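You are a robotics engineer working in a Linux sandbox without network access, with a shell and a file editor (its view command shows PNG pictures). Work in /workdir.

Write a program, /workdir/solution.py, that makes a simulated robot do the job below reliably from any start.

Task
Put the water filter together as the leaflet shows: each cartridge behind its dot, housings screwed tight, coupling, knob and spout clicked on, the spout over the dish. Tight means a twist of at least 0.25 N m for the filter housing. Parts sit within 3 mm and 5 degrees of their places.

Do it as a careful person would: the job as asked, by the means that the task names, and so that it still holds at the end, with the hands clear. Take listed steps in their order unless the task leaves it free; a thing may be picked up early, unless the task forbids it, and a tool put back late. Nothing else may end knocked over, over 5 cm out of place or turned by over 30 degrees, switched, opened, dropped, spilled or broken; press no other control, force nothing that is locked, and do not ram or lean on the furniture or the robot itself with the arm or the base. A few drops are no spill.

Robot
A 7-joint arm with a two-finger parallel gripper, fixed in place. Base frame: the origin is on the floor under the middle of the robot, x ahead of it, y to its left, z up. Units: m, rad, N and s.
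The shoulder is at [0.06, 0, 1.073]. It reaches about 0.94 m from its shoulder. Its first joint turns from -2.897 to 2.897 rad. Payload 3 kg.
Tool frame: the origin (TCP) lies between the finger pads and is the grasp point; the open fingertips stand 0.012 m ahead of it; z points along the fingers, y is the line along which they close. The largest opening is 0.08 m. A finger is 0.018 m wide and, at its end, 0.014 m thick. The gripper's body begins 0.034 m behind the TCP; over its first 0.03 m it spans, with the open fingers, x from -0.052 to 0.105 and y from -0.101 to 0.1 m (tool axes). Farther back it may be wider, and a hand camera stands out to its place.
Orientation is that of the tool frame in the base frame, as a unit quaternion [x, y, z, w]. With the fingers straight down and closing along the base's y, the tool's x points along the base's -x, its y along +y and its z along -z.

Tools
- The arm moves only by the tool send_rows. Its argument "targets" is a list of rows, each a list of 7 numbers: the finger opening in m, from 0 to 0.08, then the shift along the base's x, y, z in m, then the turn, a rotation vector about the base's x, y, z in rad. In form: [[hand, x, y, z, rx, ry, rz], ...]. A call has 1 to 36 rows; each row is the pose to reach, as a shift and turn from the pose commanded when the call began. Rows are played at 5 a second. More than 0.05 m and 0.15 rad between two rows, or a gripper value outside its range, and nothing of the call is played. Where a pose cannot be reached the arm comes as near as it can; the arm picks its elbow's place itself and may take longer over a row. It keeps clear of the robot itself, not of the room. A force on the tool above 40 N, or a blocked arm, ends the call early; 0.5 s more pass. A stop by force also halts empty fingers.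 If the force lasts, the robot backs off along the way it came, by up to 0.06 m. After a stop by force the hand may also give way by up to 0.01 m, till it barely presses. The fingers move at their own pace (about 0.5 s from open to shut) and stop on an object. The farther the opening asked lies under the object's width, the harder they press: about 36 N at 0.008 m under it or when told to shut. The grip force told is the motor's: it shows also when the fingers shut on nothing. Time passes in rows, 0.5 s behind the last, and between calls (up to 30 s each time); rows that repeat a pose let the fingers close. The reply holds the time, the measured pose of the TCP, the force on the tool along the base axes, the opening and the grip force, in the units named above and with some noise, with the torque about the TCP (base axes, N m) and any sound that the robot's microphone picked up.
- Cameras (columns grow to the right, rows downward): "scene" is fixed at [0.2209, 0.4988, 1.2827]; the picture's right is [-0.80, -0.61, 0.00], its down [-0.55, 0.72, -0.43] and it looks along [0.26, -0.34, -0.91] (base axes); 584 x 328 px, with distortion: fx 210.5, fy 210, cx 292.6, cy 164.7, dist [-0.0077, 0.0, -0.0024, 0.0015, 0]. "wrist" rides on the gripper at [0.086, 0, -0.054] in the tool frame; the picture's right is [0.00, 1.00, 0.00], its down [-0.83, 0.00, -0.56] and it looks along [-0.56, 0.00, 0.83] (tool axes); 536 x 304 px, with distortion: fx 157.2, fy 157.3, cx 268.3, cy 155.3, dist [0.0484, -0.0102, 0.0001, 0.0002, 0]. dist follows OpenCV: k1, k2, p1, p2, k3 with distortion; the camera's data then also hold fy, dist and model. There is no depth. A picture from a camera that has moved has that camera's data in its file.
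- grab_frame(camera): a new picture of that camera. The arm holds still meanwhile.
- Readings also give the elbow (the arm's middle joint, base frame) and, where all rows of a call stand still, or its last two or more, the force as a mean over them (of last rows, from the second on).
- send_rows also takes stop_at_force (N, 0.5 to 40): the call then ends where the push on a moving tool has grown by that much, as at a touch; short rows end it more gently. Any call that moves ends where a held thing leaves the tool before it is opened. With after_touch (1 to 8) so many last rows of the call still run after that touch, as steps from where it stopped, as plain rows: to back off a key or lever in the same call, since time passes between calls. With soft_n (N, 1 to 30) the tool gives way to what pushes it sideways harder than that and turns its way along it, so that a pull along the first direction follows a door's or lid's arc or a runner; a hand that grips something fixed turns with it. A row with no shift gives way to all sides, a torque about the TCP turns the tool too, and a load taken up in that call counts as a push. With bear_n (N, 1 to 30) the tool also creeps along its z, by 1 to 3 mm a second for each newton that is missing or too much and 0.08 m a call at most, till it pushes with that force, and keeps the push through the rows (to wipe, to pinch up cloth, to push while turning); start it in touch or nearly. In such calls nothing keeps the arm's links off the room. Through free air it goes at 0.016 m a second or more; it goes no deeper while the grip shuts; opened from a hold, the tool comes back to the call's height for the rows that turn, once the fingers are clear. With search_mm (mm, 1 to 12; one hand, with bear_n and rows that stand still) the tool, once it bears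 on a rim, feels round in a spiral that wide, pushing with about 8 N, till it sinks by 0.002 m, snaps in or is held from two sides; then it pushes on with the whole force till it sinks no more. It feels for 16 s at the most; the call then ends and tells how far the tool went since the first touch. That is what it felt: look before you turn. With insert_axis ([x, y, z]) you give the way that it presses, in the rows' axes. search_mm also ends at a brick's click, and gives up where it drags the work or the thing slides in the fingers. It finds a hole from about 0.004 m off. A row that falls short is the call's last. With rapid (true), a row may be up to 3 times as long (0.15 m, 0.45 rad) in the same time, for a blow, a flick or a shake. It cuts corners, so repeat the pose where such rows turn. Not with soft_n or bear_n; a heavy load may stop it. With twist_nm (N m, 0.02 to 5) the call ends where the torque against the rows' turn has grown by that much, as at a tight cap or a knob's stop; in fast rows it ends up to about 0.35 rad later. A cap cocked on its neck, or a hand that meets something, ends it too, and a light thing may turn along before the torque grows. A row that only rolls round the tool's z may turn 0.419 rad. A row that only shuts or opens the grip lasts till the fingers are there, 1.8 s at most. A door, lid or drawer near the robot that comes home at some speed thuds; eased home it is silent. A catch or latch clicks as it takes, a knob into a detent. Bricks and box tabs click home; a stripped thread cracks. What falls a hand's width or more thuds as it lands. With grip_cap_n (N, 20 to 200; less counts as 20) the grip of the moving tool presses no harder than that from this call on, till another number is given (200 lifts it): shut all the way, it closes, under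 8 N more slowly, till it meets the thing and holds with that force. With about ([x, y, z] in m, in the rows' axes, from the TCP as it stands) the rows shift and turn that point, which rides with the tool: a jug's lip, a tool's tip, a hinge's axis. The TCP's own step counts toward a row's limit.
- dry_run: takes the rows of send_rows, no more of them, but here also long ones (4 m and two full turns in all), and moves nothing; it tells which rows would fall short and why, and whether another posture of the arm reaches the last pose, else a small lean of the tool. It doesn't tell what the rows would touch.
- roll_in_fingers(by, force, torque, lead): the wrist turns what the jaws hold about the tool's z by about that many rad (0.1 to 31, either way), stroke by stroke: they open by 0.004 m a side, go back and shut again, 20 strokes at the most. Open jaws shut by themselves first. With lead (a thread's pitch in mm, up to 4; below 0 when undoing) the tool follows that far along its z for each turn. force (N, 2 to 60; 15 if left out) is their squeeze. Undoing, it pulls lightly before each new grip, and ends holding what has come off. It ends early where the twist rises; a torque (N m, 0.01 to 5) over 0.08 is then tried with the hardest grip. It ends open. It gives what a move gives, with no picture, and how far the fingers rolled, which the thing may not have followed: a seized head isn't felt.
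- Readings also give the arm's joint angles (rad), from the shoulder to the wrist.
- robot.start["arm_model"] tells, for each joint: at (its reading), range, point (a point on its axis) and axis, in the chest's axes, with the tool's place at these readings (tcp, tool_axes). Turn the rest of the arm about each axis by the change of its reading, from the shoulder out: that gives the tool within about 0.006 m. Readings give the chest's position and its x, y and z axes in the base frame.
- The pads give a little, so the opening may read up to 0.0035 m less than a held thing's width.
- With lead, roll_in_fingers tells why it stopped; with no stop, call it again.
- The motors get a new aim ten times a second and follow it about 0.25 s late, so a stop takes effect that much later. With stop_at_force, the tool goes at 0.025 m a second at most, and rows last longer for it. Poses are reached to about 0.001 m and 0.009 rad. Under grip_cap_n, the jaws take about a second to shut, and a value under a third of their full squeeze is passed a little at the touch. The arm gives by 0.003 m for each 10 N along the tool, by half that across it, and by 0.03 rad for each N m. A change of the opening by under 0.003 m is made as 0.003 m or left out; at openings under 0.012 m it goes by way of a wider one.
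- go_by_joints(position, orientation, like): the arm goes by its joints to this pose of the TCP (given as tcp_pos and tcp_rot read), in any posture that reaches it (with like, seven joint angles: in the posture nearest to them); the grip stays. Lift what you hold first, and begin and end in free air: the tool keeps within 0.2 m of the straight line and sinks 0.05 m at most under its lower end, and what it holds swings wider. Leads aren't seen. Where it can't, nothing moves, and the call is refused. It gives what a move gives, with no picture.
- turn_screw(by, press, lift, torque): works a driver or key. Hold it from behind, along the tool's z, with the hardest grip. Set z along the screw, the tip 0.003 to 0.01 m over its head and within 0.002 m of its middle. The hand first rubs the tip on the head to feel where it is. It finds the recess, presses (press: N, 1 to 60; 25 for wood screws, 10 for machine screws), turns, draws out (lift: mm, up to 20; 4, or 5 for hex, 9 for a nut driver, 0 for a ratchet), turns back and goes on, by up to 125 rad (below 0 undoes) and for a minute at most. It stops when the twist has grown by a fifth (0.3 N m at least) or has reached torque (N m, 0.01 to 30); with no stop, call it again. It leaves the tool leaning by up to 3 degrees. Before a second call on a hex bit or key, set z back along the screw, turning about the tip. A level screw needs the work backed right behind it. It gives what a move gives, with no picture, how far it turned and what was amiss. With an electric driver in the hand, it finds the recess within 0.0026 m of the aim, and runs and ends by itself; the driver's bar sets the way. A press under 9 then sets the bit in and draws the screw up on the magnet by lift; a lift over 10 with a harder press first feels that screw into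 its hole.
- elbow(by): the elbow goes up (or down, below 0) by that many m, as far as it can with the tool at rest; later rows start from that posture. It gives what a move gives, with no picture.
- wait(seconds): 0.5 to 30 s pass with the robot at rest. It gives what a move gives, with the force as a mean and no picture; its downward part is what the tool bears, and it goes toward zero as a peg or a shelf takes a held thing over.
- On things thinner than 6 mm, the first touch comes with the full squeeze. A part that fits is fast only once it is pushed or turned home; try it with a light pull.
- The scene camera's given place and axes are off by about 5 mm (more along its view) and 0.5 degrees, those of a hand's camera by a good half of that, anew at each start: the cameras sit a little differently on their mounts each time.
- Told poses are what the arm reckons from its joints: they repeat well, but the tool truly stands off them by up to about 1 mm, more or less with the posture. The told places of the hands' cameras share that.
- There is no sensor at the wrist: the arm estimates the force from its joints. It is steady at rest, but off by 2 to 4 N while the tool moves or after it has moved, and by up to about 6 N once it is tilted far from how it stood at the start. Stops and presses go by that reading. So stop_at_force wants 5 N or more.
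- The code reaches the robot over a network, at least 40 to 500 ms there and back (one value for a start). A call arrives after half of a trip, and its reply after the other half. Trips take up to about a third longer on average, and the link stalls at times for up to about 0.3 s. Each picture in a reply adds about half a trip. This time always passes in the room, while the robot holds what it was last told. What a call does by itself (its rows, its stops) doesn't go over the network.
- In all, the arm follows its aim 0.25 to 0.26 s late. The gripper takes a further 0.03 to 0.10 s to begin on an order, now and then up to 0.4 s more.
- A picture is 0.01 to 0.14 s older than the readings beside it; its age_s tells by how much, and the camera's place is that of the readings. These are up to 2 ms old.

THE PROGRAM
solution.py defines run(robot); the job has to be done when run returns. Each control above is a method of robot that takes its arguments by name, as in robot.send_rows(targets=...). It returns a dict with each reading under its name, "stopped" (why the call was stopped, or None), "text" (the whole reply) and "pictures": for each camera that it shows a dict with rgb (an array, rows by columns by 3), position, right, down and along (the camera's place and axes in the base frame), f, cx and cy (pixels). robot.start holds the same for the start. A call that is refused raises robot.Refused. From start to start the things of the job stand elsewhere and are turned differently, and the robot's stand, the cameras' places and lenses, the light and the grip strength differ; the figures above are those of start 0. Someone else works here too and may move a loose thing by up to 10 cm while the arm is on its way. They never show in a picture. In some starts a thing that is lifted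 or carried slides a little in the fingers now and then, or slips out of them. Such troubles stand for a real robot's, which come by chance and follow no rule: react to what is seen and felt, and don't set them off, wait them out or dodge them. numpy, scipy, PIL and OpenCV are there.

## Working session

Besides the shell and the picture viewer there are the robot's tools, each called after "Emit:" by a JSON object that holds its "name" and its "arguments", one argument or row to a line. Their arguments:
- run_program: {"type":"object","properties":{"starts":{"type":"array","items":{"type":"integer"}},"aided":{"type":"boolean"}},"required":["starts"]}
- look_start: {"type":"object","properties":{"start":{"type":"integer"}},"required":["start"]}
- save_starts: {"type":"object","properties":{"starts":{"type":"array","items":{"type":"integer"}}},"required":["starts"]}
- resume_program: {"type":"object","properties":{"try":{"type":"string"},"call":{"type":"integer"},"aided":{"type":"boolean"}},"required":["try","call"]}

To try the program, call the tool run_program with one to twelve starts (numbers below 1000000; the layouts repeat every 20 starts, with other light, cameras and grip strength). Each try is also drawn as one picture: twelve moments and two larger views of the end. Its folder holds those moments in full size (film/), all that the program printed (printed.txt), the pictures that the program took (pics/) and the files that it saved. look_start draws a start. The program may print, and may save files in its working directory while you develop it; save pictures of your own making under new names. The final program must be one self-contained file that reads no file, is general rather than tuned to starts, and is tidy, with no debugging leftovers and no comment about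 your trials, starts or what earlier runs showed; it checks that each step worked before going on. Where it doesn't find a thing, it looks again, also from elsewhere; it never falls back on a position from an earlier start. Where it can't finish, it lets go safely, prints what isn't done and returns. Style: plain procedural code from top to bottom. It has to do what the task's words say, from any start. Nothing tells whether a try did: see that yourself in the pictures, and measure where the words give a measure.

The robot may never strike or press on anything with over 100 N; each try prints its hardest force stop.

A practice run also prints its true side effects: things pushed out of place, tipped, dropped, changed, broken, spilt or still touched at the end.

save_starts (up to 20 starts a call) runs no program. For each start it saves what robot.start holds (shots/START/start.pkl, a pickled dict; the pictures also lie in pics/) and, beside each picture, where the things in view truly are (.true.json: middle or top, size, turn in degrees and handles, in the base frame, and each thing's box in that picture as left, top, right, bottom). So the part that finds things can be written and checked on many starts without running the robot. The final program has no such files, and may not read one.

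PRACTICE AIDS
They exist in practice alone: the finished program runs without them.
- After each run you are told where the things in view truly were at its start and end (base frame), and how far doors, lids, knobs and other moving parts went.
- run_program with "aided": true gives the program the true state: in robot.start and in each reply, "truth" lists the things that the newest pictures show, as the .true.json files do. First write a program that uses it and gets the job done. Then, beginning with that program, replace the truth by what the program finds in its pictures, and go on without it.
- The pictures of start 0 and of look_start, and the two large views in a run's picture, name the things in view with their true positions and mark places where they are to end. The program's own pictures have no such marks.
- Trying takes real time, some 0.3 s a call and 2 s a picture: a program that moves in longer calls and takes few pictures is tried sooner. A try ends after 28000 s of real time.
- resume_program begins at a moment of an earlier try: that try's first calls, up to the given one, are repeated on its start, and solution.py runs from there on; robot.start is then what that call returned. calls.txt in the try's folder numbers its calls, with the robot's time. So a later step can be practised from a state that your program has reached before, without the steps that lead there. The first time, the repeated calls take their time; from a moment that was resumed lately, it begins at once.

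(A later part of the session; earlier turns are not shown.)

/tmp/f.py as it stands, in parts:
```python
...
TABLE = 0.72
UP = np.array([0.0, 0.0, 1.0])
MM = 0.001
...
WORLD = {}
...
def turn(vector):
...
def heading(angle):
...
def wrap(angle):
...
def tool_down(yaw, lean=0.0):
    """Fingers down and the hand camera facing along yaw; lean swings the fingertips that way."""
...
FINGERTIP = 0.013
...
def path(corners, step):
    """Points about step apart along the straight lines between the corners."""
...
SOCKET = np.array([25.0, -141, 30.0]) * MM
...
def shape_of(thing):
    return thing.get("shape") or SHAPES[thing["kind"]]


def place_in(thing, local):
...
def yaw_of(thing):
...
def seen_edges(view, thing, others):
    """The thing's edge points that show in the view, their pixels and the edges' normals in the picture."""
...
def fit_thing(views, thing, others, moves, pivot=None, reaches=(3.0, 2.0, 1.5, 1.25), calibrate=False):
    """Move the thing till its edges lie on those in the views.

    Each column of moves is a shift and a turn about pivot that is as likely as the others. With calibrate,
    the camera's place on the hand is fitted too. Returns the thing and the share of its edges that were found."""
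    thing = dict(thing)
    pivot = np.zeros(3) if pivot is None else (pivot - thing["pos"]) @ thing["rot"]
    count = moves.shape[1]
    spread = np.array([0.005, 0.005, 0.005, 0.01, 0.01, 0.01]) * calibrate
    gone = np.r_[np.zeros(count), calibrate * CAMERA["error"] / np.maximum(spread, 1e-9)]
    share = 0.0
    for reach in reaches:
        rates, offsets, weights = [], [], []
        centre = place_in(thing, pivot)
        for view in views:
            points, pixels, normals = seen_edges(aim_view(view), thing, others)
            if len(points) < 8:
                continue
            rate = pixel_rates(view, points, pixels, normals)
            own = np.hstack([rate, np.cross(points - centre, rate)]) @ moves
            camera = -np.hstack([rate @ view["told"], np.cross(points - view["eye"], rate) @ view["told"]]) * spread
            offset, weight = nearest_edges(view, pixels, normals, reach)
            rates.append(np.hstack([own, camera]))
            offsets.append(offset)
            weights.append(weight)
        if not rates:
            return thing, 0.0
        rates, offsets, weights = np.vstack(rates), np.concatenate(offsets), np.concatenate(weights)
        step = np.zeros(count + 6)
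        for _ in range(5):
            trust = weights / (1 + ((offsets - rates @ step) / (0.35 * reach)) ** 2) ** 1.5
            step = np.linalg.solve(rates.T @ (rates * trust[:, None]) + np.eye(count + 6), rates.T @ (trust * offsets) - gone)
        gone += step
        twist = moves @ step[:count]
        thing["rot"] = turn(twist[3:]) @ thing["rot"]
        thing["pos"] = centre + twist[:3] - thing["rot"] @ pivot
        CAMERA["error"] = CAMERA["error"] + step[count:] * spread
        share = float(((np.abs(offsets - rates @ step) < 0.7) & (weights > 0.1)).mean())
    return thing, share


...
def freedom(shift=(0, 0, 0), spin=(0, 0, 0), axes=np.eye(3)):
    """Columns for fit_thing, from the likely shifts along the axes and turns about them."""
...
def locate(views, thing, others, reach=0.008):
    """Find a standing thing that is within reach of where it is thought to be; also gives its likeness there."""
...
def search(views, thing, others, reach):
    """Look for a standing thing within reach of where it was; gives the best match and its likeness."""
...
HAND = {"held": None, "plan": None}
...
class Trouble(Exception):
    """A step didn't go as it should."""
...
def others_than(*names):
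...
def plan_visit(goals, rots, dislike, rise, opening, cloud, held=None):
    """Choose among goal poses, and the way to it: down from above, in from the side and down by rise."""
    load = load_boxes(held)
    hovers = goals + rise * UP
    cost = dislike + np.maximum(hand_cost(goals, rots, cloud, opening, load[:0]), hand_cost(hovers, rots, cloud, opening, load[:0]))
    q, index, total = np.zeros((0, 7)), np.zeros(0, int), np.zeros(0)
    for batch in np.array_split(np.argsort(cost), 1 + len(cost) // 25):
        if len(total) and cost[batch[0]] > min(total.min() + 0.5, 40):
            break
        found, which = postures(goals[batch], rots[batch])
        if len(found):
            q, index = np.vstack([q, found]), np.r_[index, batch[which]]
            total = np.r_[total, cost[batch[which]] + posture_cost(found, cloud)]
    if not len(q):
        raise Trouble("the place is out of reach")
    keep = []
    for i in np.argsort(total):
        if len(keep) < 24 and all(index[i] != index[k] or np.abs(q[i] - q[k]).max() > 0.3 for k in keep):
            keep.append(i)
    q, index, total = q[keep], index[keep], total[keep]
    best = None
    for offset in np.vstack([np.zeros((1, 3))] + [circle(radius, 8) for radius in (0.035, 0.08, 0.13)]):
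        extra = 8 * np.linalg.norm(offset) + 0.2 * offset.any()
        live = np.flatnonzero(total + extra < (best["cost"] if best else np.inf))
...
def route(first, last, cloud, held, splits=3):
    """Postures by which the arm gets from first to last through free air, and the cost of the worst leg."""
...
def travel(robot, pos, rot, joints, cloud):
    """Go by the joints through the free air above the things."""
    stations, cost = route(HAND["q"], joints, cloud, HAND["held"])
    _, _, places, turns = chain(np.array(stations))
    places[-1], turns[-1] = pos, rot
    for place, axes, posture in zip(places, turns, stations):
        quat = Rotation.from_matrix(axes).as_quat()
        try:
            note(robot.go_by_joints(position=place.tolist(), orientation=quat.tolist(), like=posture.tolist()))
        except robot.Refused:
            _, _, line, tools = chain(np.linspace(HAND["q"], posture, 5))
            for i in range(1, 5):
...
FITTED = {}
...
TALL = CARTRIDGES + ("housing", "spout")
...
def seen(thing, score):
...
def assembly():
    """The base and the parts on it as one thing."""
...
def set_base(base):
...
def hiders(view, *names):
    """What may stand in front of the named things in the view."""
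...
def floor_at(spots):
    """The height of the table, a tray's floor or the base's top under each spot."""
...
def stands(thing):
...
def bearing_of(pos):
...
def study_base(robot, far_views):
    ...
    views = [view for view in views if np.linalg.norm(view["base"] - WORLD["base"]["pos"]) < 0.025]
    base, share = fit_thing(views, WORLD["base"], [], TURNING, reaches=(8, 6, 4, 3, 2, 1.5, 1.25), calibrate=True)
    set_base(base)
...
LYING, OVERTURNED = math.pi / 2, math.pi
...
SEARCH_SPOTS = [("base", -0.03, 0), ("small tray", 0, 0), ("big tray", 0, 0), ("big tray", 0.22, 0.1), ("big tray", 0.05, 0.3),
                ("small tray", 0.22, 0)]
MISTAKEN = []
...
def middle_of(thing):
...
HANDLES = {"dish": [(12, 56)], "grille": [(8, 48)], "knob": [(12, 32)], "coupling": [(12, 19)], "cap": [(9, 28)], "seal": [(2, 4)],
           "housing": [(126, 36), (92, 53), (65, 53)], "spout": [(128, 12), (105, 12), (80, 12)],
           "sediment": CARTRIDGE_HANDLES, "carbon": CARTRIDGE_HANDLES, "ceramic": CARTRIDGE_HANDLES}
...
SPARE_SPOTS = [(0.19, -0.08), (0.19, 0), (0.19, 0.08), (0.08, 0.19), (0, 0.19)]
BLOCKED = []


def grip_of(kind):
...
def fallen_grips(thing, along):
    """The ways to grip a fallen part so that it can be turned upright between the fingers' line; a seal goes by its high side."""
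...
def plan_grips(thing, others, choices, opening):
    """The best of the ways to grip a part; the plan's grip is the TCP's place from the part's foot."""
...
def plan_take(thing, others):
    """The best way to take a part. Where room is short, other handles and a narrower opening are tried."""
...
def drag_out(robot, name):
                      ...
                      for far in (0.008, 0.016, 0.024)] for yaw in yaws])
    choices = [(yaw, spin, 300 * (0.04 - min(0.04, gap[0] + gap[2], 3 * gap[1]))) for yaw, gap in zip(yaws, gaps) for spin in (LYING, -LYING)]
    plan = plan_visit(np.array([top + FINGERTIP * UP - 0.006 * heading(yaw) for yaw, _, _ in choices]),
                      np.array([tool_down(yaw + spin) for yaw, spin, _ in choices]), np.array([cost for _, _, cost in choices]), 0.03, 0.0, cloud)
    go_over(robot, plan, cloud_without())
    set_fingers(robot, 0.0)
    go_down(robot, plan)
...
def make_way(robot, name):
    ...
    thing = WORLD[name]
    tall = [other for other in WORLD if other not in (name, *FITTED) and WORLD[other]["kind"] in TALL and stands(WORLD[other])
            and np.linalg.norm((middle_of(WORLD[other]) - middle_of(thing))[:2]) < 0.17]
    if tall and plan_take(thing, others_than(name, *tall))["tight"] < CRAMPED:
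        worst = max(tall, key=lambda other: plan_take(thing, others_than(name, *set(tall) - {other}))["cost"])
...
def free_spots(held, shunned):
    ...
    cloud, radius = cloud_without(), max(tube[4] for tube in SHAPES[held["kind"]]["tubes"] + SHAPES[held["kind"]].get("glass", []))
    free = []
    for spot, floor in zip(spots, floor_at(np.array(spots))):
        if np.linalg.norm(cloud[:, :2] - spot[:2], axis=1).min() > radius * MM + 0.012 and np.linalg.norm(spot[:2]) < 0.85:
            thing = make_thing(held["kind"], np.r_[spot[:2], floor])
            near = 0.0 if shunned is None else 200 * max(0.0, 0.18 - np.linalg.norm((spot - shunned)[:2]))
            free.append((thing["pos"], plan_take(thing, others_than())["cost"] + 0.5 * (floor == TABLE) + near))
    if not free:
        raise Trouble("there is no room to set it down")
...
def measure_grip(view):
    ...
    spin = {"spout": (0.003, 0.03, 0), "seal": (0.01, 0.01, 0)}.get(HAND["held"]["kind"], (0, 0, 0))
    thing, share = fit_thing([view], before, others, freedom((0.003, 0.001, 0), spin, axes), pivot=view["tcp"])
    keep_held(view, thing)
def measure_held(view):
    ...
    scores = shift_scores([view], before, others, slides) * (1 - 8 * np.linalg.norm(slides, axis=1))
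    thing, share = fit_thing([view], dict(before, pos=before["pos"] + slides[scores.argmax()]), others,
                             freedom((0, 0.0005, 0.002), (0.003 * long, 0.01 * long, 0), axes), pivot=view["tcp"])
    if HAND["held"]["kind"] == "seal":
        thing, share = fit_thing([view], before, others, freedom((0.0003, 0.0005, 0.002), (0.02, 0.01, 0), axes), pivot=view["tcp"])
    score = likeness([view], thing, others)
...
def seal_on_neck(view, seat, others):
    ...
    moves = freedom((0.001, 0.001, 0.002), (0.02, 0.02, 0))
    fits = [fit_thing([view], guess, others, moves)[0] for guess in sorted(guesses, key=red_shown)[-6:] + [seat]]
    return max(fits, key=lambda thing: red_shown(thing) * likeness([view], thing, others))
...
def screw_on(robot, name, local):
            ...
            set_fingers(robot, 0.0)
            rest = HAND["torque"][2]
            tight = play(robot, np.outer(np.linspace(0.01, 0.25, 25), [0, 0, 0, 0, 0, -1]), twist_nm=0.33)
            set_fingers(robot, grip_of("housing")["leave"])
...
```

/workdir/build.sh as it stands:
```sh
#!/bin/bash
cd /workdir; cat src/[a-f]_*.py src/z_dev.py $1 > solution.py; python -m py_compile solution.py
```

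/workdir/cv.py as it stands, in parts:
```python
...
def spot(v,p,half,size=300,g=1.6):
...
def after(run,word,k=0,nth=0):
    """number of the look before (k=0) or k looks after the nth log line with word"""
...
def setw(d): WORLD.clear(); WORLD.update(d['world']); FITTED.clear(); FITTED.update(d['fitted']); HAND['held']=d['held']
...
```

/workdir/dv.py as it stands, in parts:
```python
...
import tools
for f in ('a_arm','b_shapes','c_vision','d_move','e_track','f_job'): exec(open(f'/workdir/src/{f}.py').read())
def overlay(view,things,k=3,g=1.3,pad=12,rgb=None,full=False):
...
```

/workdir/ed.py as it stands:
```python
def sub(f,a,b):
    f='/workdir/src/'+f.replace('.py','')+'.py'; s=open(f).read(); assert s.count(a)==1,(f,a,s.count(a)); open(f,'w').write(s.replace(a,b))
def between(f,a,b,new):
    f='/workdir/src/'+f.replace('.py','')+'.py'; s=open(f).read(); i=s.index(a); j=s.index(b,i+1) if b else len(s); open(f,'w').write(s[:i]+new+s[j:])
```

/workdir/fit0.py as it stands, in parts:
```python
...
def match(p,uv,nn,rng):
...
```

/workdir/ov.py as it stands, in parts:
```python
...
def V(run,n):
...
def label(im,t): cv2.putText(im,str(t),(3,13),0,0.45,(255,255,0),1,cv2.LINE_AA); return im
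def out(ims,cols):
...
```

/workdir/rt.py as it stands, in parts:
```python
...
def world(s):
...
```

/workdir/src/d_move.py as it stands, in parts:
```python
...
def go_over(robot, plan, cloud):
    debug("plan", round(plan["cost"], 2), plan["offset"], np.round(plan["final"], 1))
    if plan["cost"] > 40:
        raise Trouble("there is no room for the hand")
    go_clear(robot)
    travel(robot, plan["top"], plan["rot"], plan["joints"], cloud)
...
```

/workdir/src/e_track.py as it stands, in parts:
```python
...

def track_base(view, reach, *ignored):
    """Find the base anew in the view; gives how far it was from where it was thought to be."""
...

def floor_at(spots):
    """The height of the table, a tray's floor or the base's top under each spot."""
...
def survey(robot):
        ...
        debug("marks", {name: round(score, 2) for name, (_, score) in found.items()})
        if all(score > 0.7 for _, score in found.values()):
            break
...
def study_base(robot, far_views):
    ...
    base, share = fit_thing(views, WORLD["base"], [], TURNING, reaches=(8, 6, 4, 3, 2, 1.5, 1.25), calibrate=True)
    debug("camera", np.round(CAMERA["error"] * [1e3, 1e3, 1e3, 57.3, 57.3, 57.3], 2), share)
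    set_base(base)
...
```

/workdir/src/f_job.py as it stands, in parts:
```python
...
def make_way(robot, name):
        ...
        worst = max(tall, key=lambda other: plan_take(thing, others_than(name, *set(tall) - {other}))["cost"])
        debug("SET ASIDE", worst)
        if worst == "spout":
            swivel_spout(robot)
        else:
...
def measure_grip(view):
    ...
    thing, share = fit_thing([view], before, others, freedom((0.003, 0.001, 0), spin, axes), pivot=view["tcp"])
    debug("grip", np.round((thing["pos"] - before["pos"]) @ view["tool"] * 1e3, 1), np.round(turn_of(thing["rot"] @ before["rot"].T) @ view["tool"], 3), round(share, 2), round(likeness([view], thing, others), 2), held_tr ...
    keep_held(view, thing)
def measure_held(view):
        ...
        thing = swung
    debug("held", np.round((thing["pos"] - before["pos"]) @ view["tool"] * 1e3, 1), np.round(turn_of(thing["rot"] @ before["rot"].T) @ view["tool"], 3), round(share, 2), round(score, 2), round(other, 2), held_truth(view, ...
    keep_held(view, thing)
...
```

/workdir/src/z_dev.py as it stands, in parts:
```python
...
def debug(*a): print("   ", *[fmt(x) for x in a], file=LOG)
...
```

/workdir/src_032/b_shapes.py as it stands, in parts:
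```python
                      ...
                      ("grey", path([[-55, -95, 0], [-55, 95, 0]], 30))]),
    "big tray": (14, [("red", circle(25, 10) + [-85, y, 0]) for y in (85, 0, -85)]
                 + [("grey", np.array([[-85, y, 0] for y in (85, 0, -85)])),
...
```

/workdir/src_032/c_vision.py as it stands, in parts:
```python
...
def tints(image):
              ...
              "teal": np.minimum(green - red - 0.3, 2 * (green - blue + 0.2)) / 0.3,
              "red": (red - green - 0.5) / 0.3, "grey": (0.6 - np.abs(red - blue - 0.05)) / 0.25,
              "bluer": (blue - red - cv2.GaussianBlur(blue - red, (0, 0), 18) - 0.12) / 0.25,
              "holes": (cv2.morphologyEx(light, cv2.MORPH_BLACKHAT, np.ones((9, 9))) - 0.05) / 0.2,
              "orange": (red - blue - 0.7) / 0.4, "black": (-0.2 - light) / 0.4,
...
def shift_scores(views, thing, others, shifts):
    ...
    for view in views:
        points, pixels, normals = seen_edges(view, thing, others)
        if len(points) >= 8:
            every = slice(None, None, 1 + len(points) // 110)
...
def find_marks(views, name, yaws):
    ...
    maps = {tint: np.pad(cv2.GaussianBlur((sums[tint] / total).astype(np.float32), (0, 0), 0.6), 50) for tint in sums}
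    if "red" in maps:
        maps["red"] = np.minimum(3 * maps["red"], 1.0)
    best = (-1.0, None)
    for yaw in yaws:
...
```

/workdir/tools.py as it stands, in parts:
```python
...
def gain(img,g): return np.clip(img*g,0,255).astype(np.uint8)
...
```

```bash
cd /workdir && cat > t.py <<'EOF'
from cv import *
import os,re
# share of the base's edges in view against the score, at all line-up looks
rows=[]
for run in sorted(os.path.basename(os.path.dirname(f)) for f in glob.glob('runs/03[34]*/log.txt')):
    L=open(f'runs/{run}/log.txt').read().split('\n'); n=None; step=None; done=set()
    for j,l in enumerate(L):
        if l.endswith(' look'): n=int(l.split()[0][1:])
        if '=====' in l: step=l.split('=====')[1].strip()
        if step and l.startswith('    base [') and (step,) not in done and any(x.startswith('    miss') or 'TROUBLE' in x for x in L[j+1:j+4]):
            done.add((step,)); v,d=V(run,n); setw(d)
            pts,px,nn=seen_edges(v,assembly(),hiders(v,'base',*FITTED))
            rows.append((len(pts),float(l.split()[-1]),run,step,n,round(math.degrees(wrap(math.atan2(-v['tool'][0,1],v['tool'][1,1])-yaw_of(WORLD['base']))))))
rows.sort()
for r in rows[:25]: print(r)
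print(sorted(r[1:5] for r in rows)[:12]); print(len(rows))
ims=[label(gain(np.ascontiguousarray(V(r[2],r[4])[0]['rgb'][::-1,::-1]),1.3),r) for r in rows[:4]]
out(ims,2)
EOF
time python t.py
```

```text
(6, 0.0, '034_start59', 'dish', 99, 29)
(8, 0.33, '033_start31', 'dish', 83, 30)
(23, 0.63, '033_start20', 'dish', 87, 0)
(32, 0.68, '033_start37', 'dish', 81, 0)
(38, 0.68, '033_start29', 'dish', 80, 0)
(40, 0.72, '033_start33', 'dish', 82, 0)
(42, 0.67, '033_start27', 'dish', 99, 0)
(43, 0.69, '034_start41', 'dish', 138, 0)
(45, 0.71, '033_start30', 'dish', 84, 0)
(47, 0.73, '034_start47', 'dish', 84, 0)
(49, 0.73, '033_start38', 'dish', 85, 0)
(68, 0.73, '033_start39', 'dish', 86, 0)
(68, 0.74, '034_start45', 'dish', 84, 0)
(86, 0.72, '034_start49', 'dish', 59, 15)
(91, 0.58, '033_start23', 'dish', 59, 0)
(131, 0.63, '034_start59', 'grille', 295, 0)
(138, 0.55, '033_start29', 'coupling', 145, 89)
(138, 0.55, '033_start38', 'coupling', 153, 74)
(138, 0.55, '033_start39', 'coupling', 149, 90)
(138, 0.57, '034_start49', 'coupling', 139, 89)
(138, 0.57, '034_start59', 'coupling', 256, 90)
(139, 0.59, '033_start32', 'coupling', 122, 75)
(150, 0.5, '033_start38', 'grille', 193, 15)
(157, 0.45, '033_start27', 'grille', 195, 15)
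(159, 0.5, '033_start32', 'dish', 59, 0)
[(0.0, '034_start59', 'dish', 99), (0.13, '033_start29', 'spout', 822), (0.26, '033_start39', 'spout', 743), (0.3, '033_start31', 'cap 2', 564), (0.31, '033_start20', 'spout', 813), (0.32, '033_start33', 'housing 3', 674), (0.32, '033_start37', 'spout', 832), (0.33, '033_start30', 'spout', 745), (0.33, '033_start31', 'dish', 83), (0.33, '033_start32', 'spout', 880), (0.34, '033_start31', 'spout', 1429), (0.34, '033_start33', 'spout', 733)]
236
real	0m9.264s
user	0m8.661s
sys	0m0.147s
```

View /workdir/v/a.png

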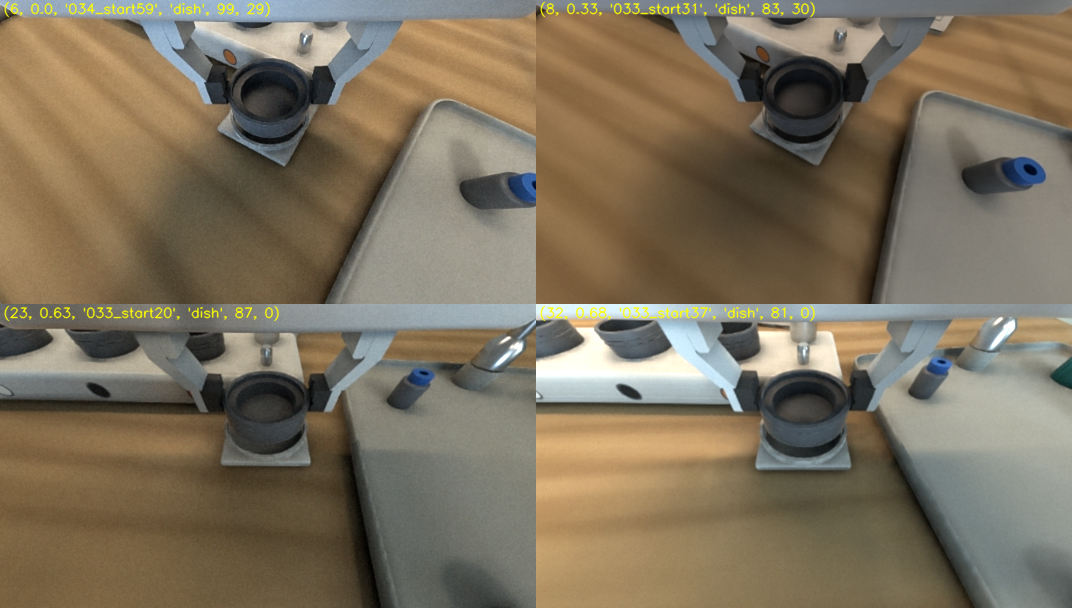

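```bash
cd /workdir && cp -r src src_034 && cat > t.py <<'EOF'
from ed import *
sub('c_vision','''              "red": (red - green - 0.5) / 0.3, "grey": (0.6 - np.abs(red - blue - 0.05)) / 0.25,
''','''              "red": (red - green - 0.5) / 0.3, "grey": (0.6 - np.abs(red - blue - 0.05)) / 0.25,
              "red line": (cv2.morphologyEx(red - 2 * green + blue, cv2.MORPH_TOPHAT, np.ones((7, 7))) - 0.1) / 0.5,
''')
sub('c_vision','''    if "red" in maps:
        maps["red"] = np.minimum(3 * maps["red"], 1.0)
''','''    if "red line" in maps:
        maps["red line"] = np.minimum(3 * maps["red line"], 1.0)
''')
sub('b_shapes','''(14, [("red", circle''','''(14, [("red line", circle''')
sub('c_vision','points, pixels, normals = seen_edges(view, thing, others)\n        if len(points) >= 8:','points, _, normals = seen_edges(view, thing, others)\n        if len(points) >= 8:')
sub('e_track','if all(score > 0.7 for','if all(score > 0.8 for')
between('e_track','def track_base(','def floor_at(','''def offset_between(base, other):
    return np.linalg.norm(place_in(base, SOCKET) - place_in(other, SOCKET)) + np.linalg.norm(base["pos"] - other["pos"])


def track_base(view, reach, *ignored):
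    """Find the base anew, if the view shows enough of it; gives how far it was from where it was thought to be.
    A faint likeness is enough right at its place, when there is no better one round about."""
    before, others = assembly(), hiders(view, "base", *FITTED, *ignored)
    if len(seen_edges(view, before, others)[0]) < 18:
        return 0.0
    base, score = locate([view], before, others, reach)
    debug("base", np.round((base["pos"] - before["pos"])[:2] * 1e3, 1), round(math.degrees(wrap(yaw_of(base) - yaw_of(before))), 2), round(score, 2))
    if not seen(base, score):
        turned = [dict(before, rot=turn(UP * angle) @ before["rot"]) for angle in np.arange(-0.4, 0.41, 0.08)]
        moved, better = max((search([view], guess, others, 0.11) for guess in turned), key=lambda match: match[1])
        debug("BASE SEARCHED", moved["pos"], better)
        if seen(moved, better):
            base = moved
        elif not seen(base, 1.4 * score) or offset_between(base, before) > 0.008:
            raise Trouble("the base isn't to be seen")
    set_base(base)
    return offset_between(base, before)


''')
EOF
python t.py; ./build.sh; for r in 44 54; do grep -n -E "=====|TROUBLE|FOUND|CRAMPED|DRAG|SET " runs/034_start$r/log.txt | cut -c1-150; echo; done; cat rf.py | head -50
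```

```text
116:    ===== housing 1
144:    TROUBLE DROPPED on purpose
145:    ===== housing 1
189:    FOUND housing 1 [0.5506, 0.474, 0.7585] 95
261:    FOUND sediment [0.4036, 0.5282, 0.7397] 80
262:    CRAMPED 22.25
263:    SET ASIDE housing 2
287:    FOUND seal 1 [0.3394, 0.6812, 0.732] 0
311:    FOUND seal 2 [0.3412, 0.5963, 0.732] 0
341:    SET DOWN [0.617, 0.5214, 0.8492] -1
385:    FOUND seal 1 [0.3393, 0.6813, 0.732] 0
409:    FOUND housing 2 [0.6177, 0.5229, 0.72] 0
410:    CRAMPED 13.85
411:    SET ASIDE ceramic
441:    SET DOWN [0.4208, 0.5954, 0.7895] -1
485:    FOUND ceramic [0.4223, 0.596, 0.724] 0
486:    CRAMPED 17.96
487:    SET ASIDE ceramic
517:    SET DOWN [0.421, 0.5953, 0.7892] -1
561:    FOUND ceramic [0.4213, 0.5962, 0.724] 0
562:    CRAMPED 16.57
563:    SET ASIDE ceramic
606:    FOUND ceramic [0.4211, 0.596, 0.724] 0
636:    SET DOWN [0.4211, 0.5958, 0.7893] -1
680:    FOUND ceramic [0.4218, 0.5944, 0.724] 0
701:    TROUBLE the fingers didn't close on the housing 1 as they should
702:    ===== housing 1
727:    FOUND housing 1 [0.5513, 0.4743, 0.758] 95
728:    CRAMPED 20.74
729:    SET ASIDE ceramic
772:    FOUND ceramic [0.4216, 0.5945, 0.724] 0
802:    SET DOWN [0.4213, 0.5956, 0.7903] -1
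846:    FOUND ceramic [0.4211, 0.595, 0.724] 0
847:    CRAMPED 20.55
848:    SET ASIDE ceramic
878:    SET DOWN [0.4209, 0.595, 0.7896] -1
922:    FOUND ceramic [0.4212, 0.5956, 0.724] 0
923:    CRAMPED 20.38
924:    SET ASIDE ceramic
954:    SET DOWN [0.4208, 0.5957, 0.7898] -1
998:    FOUND ceramic [0.4208, 0.5955, 0.724] 0
999:    CRAMPED 20.13
1000:    SET ASIDE ceramic
1030:    SET DOWN [0.4213, 0.5949, 0.7893] -1
1074:    FOUND ceramic [0.4209, 0.5951, 0.724] 0
1099:    SET DOWN [0.5109, 0.5206, 0.8513] -0.06
1147:    FOUND housing 1 [0.5098, 0.5188, 0.724] 0
1214:    ===== housing 2
1239:    TROUBLE DROPPED on purpose
1240:    ===== housing 2
1282:    FOUND housing 2 [0.5767, 0.4972, 0.7453] 90
1283:    TROUBLE the place is out of reach
1284:    ===== housing 2
1285:    TROUBLE the place is out of reach
1286:    ===== housing 2
1287:    TROUBLE the place is out of reach
1288:    ===== housing 2
1289:    TROUBLE the place is out of reach
1290:    ===== housing 2
1291:    TROUBLE the place is out of reach
1292:    ===== housing 3
1315:    TROUBLE DROPPED on purpose
1316:    ===== housing 3
1381:    FOUND housing 3 [0.5233, 0.5163, 0.724] 0

91:    ===== sediment
118:    TROUBLE DROPPED on purpose
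119:    ===== sediment
166:    FOUND sediment [0.4287, 0.4193, 0.724] 0
231:    ===== carbon
258:    TROUBLE DROPPED on purpose
259:    ===== carbon
304:    FOUND carbon [0.4274, 0.6079, 0.7524] 100
305:    TROUBLE the place is out of reach
306:    ===== carbon
307:    TROUBLE the place is out of reach
308:    ===== carbon
309:    TROUBLE the place is out of reach
310:    ===== carbon
311:    TROUBLE the place is out of reach
312:    ===== carbon
313:    TROUBLE the place is out of reach
314:    ===== ceramic
340:    TROUBLE DROPPED on purpose
341:    ===== ceramic
387:    FOUND ceramic [0.446, 0.4423, 0.724] 0

from rt import *
import time
def lean(r): return math.atan2(-r[2,0],-r[2,2])
def one(s):
    try: world(s)
    except Exception as e: return ''
    rng=np.random.default_rng(s); o=[]
    for name,local in steps():
        th=WORLD.pop(name); kind=th['kind']; seat=place_in(WORLD['base'],local)
        if rng.random()<0.25 and kind!='grille':
            P=[p for p in rest_poses(kind) if tilt_of(p)>0.3]; cloud=cloud_without()
            for _ in range(200):
                p=P[rng.integers(len(P))] if kind not in('knob','cap') or rng.random()<0.6 else P[-1]
                at=th['pos']+rng.random()*(seat-th['pos'])+rng.normal(size=3)*0.06; at[2]=floor_at(at[None])[0]
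                f=dict(p,pos=p['pos']+at); c=cloud_of(f)
                if at[2]<TABLE+0.01 and np.linalg.norm(at[:2])>0.33 and np.linalg.norm(c[:,None,:3]-cloud[None,:,:3],axis=2).min()>0.011: break
            t0=time.time(); txt=f"{name} {math.degrees(tilt_of(f)):.0f} r{np.linalg.norm(at[:2]):.2f}:"
            try:
                p=plan_take(f,others_than()); txt+=f" take {p['cost']:.1f}/{p['tight']:.1f} o{p['opening']*1e3:.0f} l{lean(p['rot']):.2f}"
                held=dict(make_thing(kind,(f['pos']-p['goal'])@p['rot'],p['rot'].T@f['rot']),name=name,home=f,width=p['width'])
                d=plan_set_down(held,cloud,None); st,c=route(p['joints'],d['joints'],cloud,held)
                txt+=f" down {d['cost']:.1f} l{lean(d['rot']):.2f} h{(d['goal'][2]-TABLE)*1e3:.0f} q5 {d['final'][4]:.1f} route {c:.1f}/{len(st)}"
            except Trouble as e: txt+=' '+str(e)
            o.append(f"{s} {txt} {time.time()-t0:.0f}s")
        WORLD[name]=make_thing(kind,seat,WORLD['base']['rot']); FITTED[name]=local
    return '\n'.join(o)
if __name__=='__main__':
    from multiprocessing import Pool
    for r in Pool(2).imap(one,[int(x) for x in sys.argv[1:]] or range(20)): print(r,flush=True)
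```

```bash
cd /workdir && head -20 rt.py; cat > t.py <<'EOF'
from rt import *
from cv import V, after, setw, spot, label, out
import cv as C, traceback
def lean(r): return math.atan2(-r[2,0],-r[2,2])
ims=[]
for run,s,name,nth in (('034_start44',4,'housing 2',-1),('034_start54',14,'carbon',0)):
    world(s)
    n=after(run,'FOUND '+name,1,nth); v,d=V(run,n)
    WORLD.clear(); WORLD.update(d['world']); FITTED.clear(); FITTED.update(d['fitted']); HAND['held']=None
    th=WORLD[name]; print(run,th['pos'],th['rot'][:,2],th.get('lost'))
    ims.append(spot(V(run,n-0)[0],middle_of(th),0.15,400,1.2)); ims.append(spot(V(run,after(run,'FOUND '+name,0,nth))[0],middle_of(th),0.15,400,1.2))
    for along,width in np.array(HANDLES[th['kind']])*MM:
        ch=fallen_grips(th,along); print(along,[(round(wrap(c[0]),2),c[1]) for c in ch])
        try: p=plan_grips(th,others_than(name),ch,width+0.02); print(p['cost'],p['tight'])
        except Exception as e: print('   ',e)
out(ims,4)
EOF
python t.py
```

```text
from dv import *
import sys
def debug(*a): pass
def world(s):
    WORLD.clear(); FITTED.clear(); HAND.update(held=None,plan=None)
    st=load(s); learn_arm(st); learn_camera(st); T=truth(s)
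    g=lambda n:[t for t in T if t['name']==n]
    b=g('water filter base')[0]; R=turn(UP*math.radians(b['yaw']+90))
    if R[0,0]<0: R=R@turn(UP*math.pi)
    WORLD['base']=make_thing('base',np.r_[b['centre'][:2],TABLE]+R@[0.0325,0.013,0],R)
    def tray(name,opts):
        for n,l in opts:
            if g(n):
                t=g(n); y=math.radians(t[0]['yaw']); y=(y-yaw_of(WORLD['base'])+math.pi/4)%(math.pi/2)-math.pi/4+yaw_of(WORLD['base']); r=turn(UP*y)
                if len(t) in (1,3) and (len(t)==3)==(n in('filter housing','housing seal','cartridge cap')):
                    WORLD[name]=make_thing(name,np.r_[np.mean([u['centre'][:2] for u in t],0),TABLE]-r@np.array(l)*MM,r); lay_out(name); return
        raise Exception(name)
    tray('big tray',[('filter housing',(75,0,0)),('housing seal',(-85,0,0))])
    tray('small tray',[('drip dish',(-15,60,0)),('inlet coupling',(63,75,0)),('drip grille',(-15,-60,0)),('cartridge cap',(-91,0,0))])
    WORLD['leaflet']=make_thing('leaflet',place_in(WORLD['base'],np.array([0.11,0,0])),R)
034_start44 [0.57672331 0.49715594 0.74530683] [6.34066997e-02 9.97987749e-01 2.08564833e-04] None
0.126 [(np.float64(1.51), -0.75), (np.float64(1.51), -0.75), (np.float64(1.51), -0.63), (np.float64(1.51), -0.63), (np.float64(-1.63), 0), (np.float64(-1.63), 0), (np.float64(-1.63), 0.15), (np.float64(-1.63), 0.15), (np.float64(-1.63), 0.27), (np.float64(-1.63), 0.27), (np.float64(-1.63), 0.35), (np.float64(-1.63), 0.35), (np.float64(-1.63), 0.42), (np.float64(-1.63), 0.42)]
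    the place is out of reach
0.092 [(np.float64(1.51), -0.75), (np.float64(1.51), -0.75), (np.float64(1.51), -0.63), (np.float64(1.51), -0.63), (np.float64(-1.63), 0), (np.float64(-1.63), 0), (np.float64(-1.63), 0.15), (np.float64(-1.63), 0.15), (np.float64(-1.63), 0.27), (np.float64(-1.63), 0.27), (np.float64(-1.63), 0.35), (np.float64(-1.63), 0.35), (np.float64(-1.63), 0.42), (np.float64(-1.63), 0.42)]
5.19162810861962 3.9582551496094593
0.065 [(np.float64(1.51), -0.75), (np.float64(1.51), -0.75), (np.float64(-1.63), 0), (np.float64(-1.63), 0), (np.float64(-1.63), 0.15), (np.float64(-1.63), 0.15), (np.float64(-1.63), 0.27), (np.float64(-1.63), 0.27), (np.float64(-1.63), 0.35), (np.float64(-1.63), 0.35), (np.float64(-1.63), 0.42), (np.float64(-1.63), 0.42)]
4.187365393645961 2.9539924346358006
034_start54 [0.42744955 0.60793699 0.75244258] [ 0.15844666  0.97113764 -0.17828725] None
0.075 [(np.float64(-1.73), 0.15), (np.float64(-1.73), 0.15), (np.float64(-1.73), 0.27), (np.float64(-1.73), 0.27), (np.float64(-1.73), 0.35), (np.float64(-1.73), 0.35), (np.float64(-1.73), 0.42), (np.float64(-1.73), 0.42)]
    the place is out of reach
0.061 [(np.float64(-1.73), 0.35), (np.float64(-1.73), 0.35), (np.float64(-1.73), 0.42), (np.float64(-1.73), 0.42)]
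    the place is out of reach
0.047 []
    operands could not be broadcast together with shapes (3,) (0,) 
```

View /workdir/v/a.png

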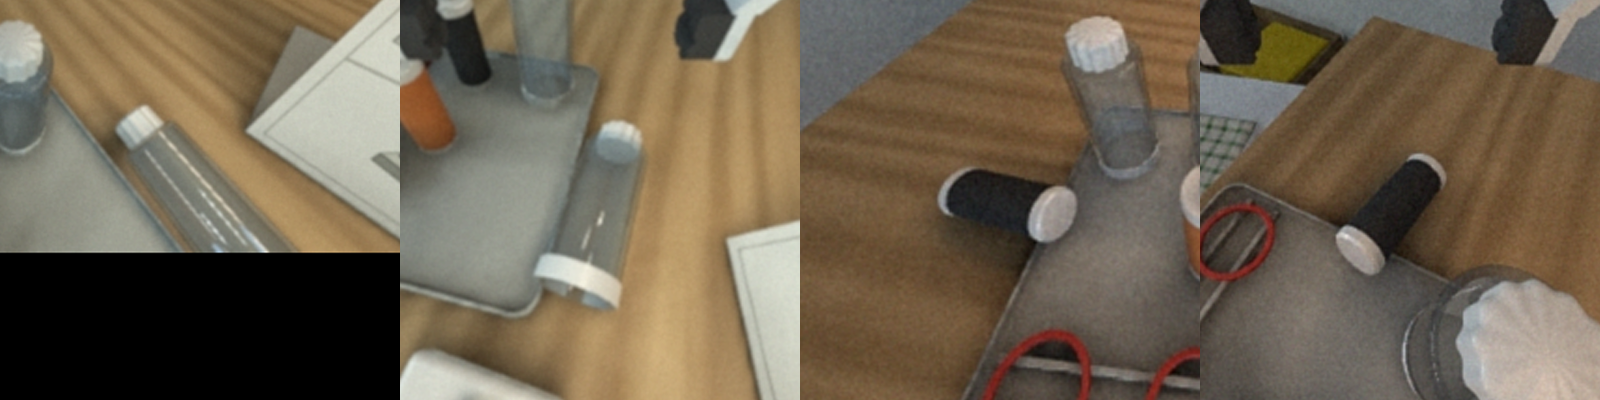

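```bash
cd /workdir && cat > t.py <<'EOF'
from ed import *
sub('d_move','''    """Choose among goal poses, and the way to it: down from above, in from the side and down by rise."""
''','''    """Choose among goal poses, and the way to it: down from above, in from the side and down by rise.
    Where none is in reach, the plan's cost is endless."""
''')
sub('d_move','''        raise Trouble("the place is out of reach")
''','''        return {"cost": np.inf, "choice": 0, "goal": goals[0], "rot": rots[0]}
''')
sub('d_move','''    debug("plan", round(plan["cost"], 2), plan["offset"], np.round(plan["final"], 1))
    if plan["cost"] > 40:
        raise Trouble("there is no room for the hand")
''','''    debug("plan", round(plan["cost"], 2), plan.get("offset"), np.round(plan.get("final", 0), 1))
    if plan["cost"] > 40:
        raise Trouble("the hand can't get there")
''')
sub('d_move','''    stations, cost = route(HAND["q"], joints, cloud, HAND["held"])
    debug("travel", round(cost, 2), len(stations))
''','''    stations, _ = route(HAND["q"], joints, cloud, HAND["held"])
    debug("travel", round(_, 2), len(stations))
''')
sub('e_track','base, share = fit_thing(views, WORLD["base"]','base, _ = fit_thing(views, WORLD["base"]')
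sub('e_track','57.3, 57.3, 57.3], 2), share)','57.3, 57.3, 57.3], 2))')
sub('f_job','thing, share = fit_thing([view], before, others, freedom((0.003','thing, _ = fit_thing([view], before, others, freedom((0.003')
sub('f_job','3), round(share, 2), round(likeness','3), round(likeness')
sub('f_job','''    thing, share = fit_thing([view], dict(before, pos=before["pos"] + slides[scores.argmax()]), others,
                             freedom(''','''    thing, _ = fit_thing([view], dict(before, pos=before["pos"] + slides[scores.argmax()]), others,
                         freedom(''')
sub('f_job','thing, share = fit_thing([view], before, others, freedom((0.0003','thing, _ = fit_thing([view], before, others, freedom((0.0003')
sub('f_job','3), round(share, 2), round(score, 2)','3), round(score, 2)')
sub('f_job','''            rest = HAND["torque"][2]
''','''            rest = HAND["torque"][2]  # dev
''')
sub('c_vision','''the camera's place on the hand is fitted too. Returns the thing and the share of its edges that were found."""''','''the camera's place on the hand is fitted too."""''')
sub('c_vision','''    share = 0.0
''','')
sub('c_vision','''        share = float(((np.abs(offsets - rates @ step) < 0.7) & (weights > 0.1)).mean())
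    return thing, share
''','''    return thing
''')
sub('c_vision','''            return thing, 0.0
''','''            return thing
''')
import re
for f in ('c_vision','e_track','f_job'):
    p=f'src/{f}.py'; s=open(p).read()
    s=re.sub(r'(\w+), _ = fit_thing\(',r'\1 = fit_thing(',s)
    s=s.replace('fit_thing([view], guess, others, moves)[0]','fit_thing([view], guess, others, moves)')
    s=s.replace('''others,
                         freedom((0, 0.0005''','''others,
                      freedom((0, 0.0005''')
    open(p,'w').write(s)
sub('e_track','''                ("small tray", 0.22, 0)]''','''                ("small tray", 0.22, 0), ("base", -0.25, -0.1), ("big tray", -0.25, 0), ("base", 0.18, 0), ("small tray", 0, -0.28)]''')
# dragging towards the robot
sub('f_job','''    choices = [(yaw, spin, 300 * (0.04 - min(0.04, gap[0] + gap[2], 3 * gap[1]))) for yaw, gap in zip(yaws, gaps) for spin in (LYING, -LYING)]
''','''    outward = 40 * max(0.0, np.linalg.norm(top[:2]) - 0.65) * (1 + np.cos(yaws - bearing_of(top)))
    costs = outward + 300 * (0.04 - np.minimum(gaps[:, 0] + gaps[:, 2], 3 * gaps[:, 1]).clip(max=0.04))
    choices = [(yaw, spin, cost) for yaw, cost in zip(yaws, costs) for spin in (LYING, -LYING)]
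''')
sub('f_job','''    plan = plan_visit(np.array([top + FINGERTIP * UP - 0.006 * heading(yaw) for yaw, _, _ in choices]),
                      np.array([tool_down(yaw + spin) for yaw, spin, _ in choices]), np.array([cost for _, _, cost in choices]), 0.03, 0.0, cloud)
''','''    plan = plan_visit(np.array([top + FINGERTIP * UP - 0.006 * heading(yaw) for yaw, _, _ in choices]),
                      np.array([tool_down(yaw + spin) for yaw, spin, _ in choices]),
                      np.array([cost for _, _, cost in choices]), 0.03, 0.0, cloud)
''')
sub('f_job','''BLOCKED = []
''','''BLOCKED = []
SET_ASIDE = set()
''')
sub('f_job','''    tall = [other for other in WORLD if other not in (name, *FITTED) and WORLD[other]["kind"] in TALL and stands(WORLD[other])
            and np.linalg.norm((middle_of(WORLD[other]) - middle_of(thing))[:2]) < 0.17]
''','''    tall = [other for other in WORLD if other not in (name, *FITTED) and (other, name) not in SET_ASIDE
            and WORLD[other]["kind"] in TALL and stands(WORLD[other])
            and np.linalg.norm((middle_of(WORLD[other]) - middle_of(thing))[:2]) < 0.17]
''')
sub('f_job','''        debug("SET ASIDE", worst)
''','''        debug("SET ASIDE", worst)
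        SET_ASIDE.add((worst, name))
''')
sub('f_job','''    free = []
    for spot, floor in zip(spots, floor_at(np.array(spots))):
''','''    if shunned is not None:
        spots = [spot for spot in spots if np.linalg.norm((spot - held["home"]["pos"])[:2]) > 0.03]
    free = []
    for spot, floor in zip(spots, floor_at(np.array(spots))):
''')
sub('f_job','''            free.append((thing["pos"], plan_take(thing, others_than())["cost"] + 0.5 * (floor == TABLE) + near))
''','''            free.append((thing["pos"], min(plan_take(thing, others_than())["cost"], 30) + 0.5 * (floor == TABLE) + near))
''')
EOF
python t.py; grep -n "fit_thing(" src/*.py | cut -c1-170; grep -n "plan_visit(" src/*.py | cut -c1-120;  python final.py /tmp/f.py; ./build.sh
```

```text
src/c_vision.py:133:def fit_thing(views, thing, others, moves, pivot=None, reaches=(3.0, 2.0, 1.5, 1.25), calibrate=False):
src/c_vision.py:226:    thing = fit_thing(views, thing, others, moves)
src/e_track.py:184:    base = fit_thing(views, WORLD["base"], [], TURNING, reaches=(8, 6, 4, 3, 2, 1.5, 1.25), calibrate=True)
src/e_track.py:315:            thing = fit_thing(views, guess, near, TUMBLING, middles[-1], (4, 3, 2, 1.5, 1.25))
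src/e_track.py:333:    level = fit_thing(views, make_thing(thing["kind"], thing["pos"]), others, freedom((0.005, 0.005, 0.005)))
src/e_track.py:336:            level = fit_thing(views, dict(level, pos=np.r_[level["pos"][:2], ground]), others, STANDING)
src/f_job.py:412:    thing = fit_thing([view], before, others, freedom((0.003, 0.001, 0), spin, axes), pivot=view["tcp"])
src/f_job.py:423:    thing = fit_thing([view], dict(before, pos=before["pos"] + slides[scores.argmax()]), others,
src/f_job.py:426:        thing = fit_thing([view], before, others, freedom((0.0003, 0.0005, 0.002), (0.02, 0.01, 0), axes), pivot=view["tcp"])
src/f_job.py:436:    swung = fit_thing([view], best[1], others, freedom((0.001, 0.0005, 0.002), (0.005, 0.05, 0), axes), pivot=view["tcp"])
src/f_job.py:466:            bearer = fit_thing([view], WORLD[name], hiders(view, name), freedom((0.001, 0.001, 0), (lean, lean, 0)))
src/f_job.py:583:    fits = [fit_thing([view], guess, others, moves) for guess in sorted(guesses, key=red_shown)[-6:] + [seat]]
src/f_job.py:599:        thing = fit_thing([view], thing, others, freedom((0.0003, 0.0003, 0.005)))
src/d_move.py:97:def plan_visit(goals, rots, dislike, rise, opening, cloud, held=None):
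src/e_track.py:128:    plan = plan_visit(np.array([pos + shift for _, shift in choices]), np.array([tool_down(yaw + spin
src/f_job.py:111:    plan = plan_visit(goals, rots, dislike + 4 * failed, rise, opening, np.vstack([cloud_of(other) for 
src/f_job.py:142:    plan = plan_visit(np.array([top + FINGERTIP * UP - 0.006 * heading(yaw) for yaw, _, _ in choices]),
src/f_job.py:330:    return plan_visit(goals, rots, dislike, 0.05, opening, cloud, held)
src/f_job.py:456:    return plan_visit(goals + stop * UP, rots, 0.4 * wrap(spins + facing) ** 2 * (len(spins) > 1), grip
src/f_job.py:614:    plan = plan_visit(np.tile(goal, (len(rots), 1)), rots, 2 * np.abs(np.sin(YAWS)) + 0.2 * np.abs(wrap
2141 lines; longest 148
```

```bash
cd /workdir && cat > t.py <<'EOF'
from ed import *
sub('d_move','''"goal": goals[0], "rot": rots[0]}''','''"goal": goals[0], "rot": rots[0], "hover": hovers[0]}''')
EOF
python t.py; ./build.sh; timeout 500 python rt.py 1 4 8 2>&1 | tail -8 | cut -c1-400
```

```text
1 base0.15 legs38 back(0.15, 'p-spout') t-dish:p3.3 r0.0 n3 ln0.2 q5 0.6 z0.98; t-cap 1:p4.1 r0.0 n1 ln-0.2 q5 0.9 z0.98; t-cap 2:p2.7 r0.0 n1 ln-0.0 q5 1.0 z0.99
4 base0.10 legs34 back(0.11, 'p-housing 2') 
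8 base0.15 legs34 back(0.17, 'p-spout') 
```

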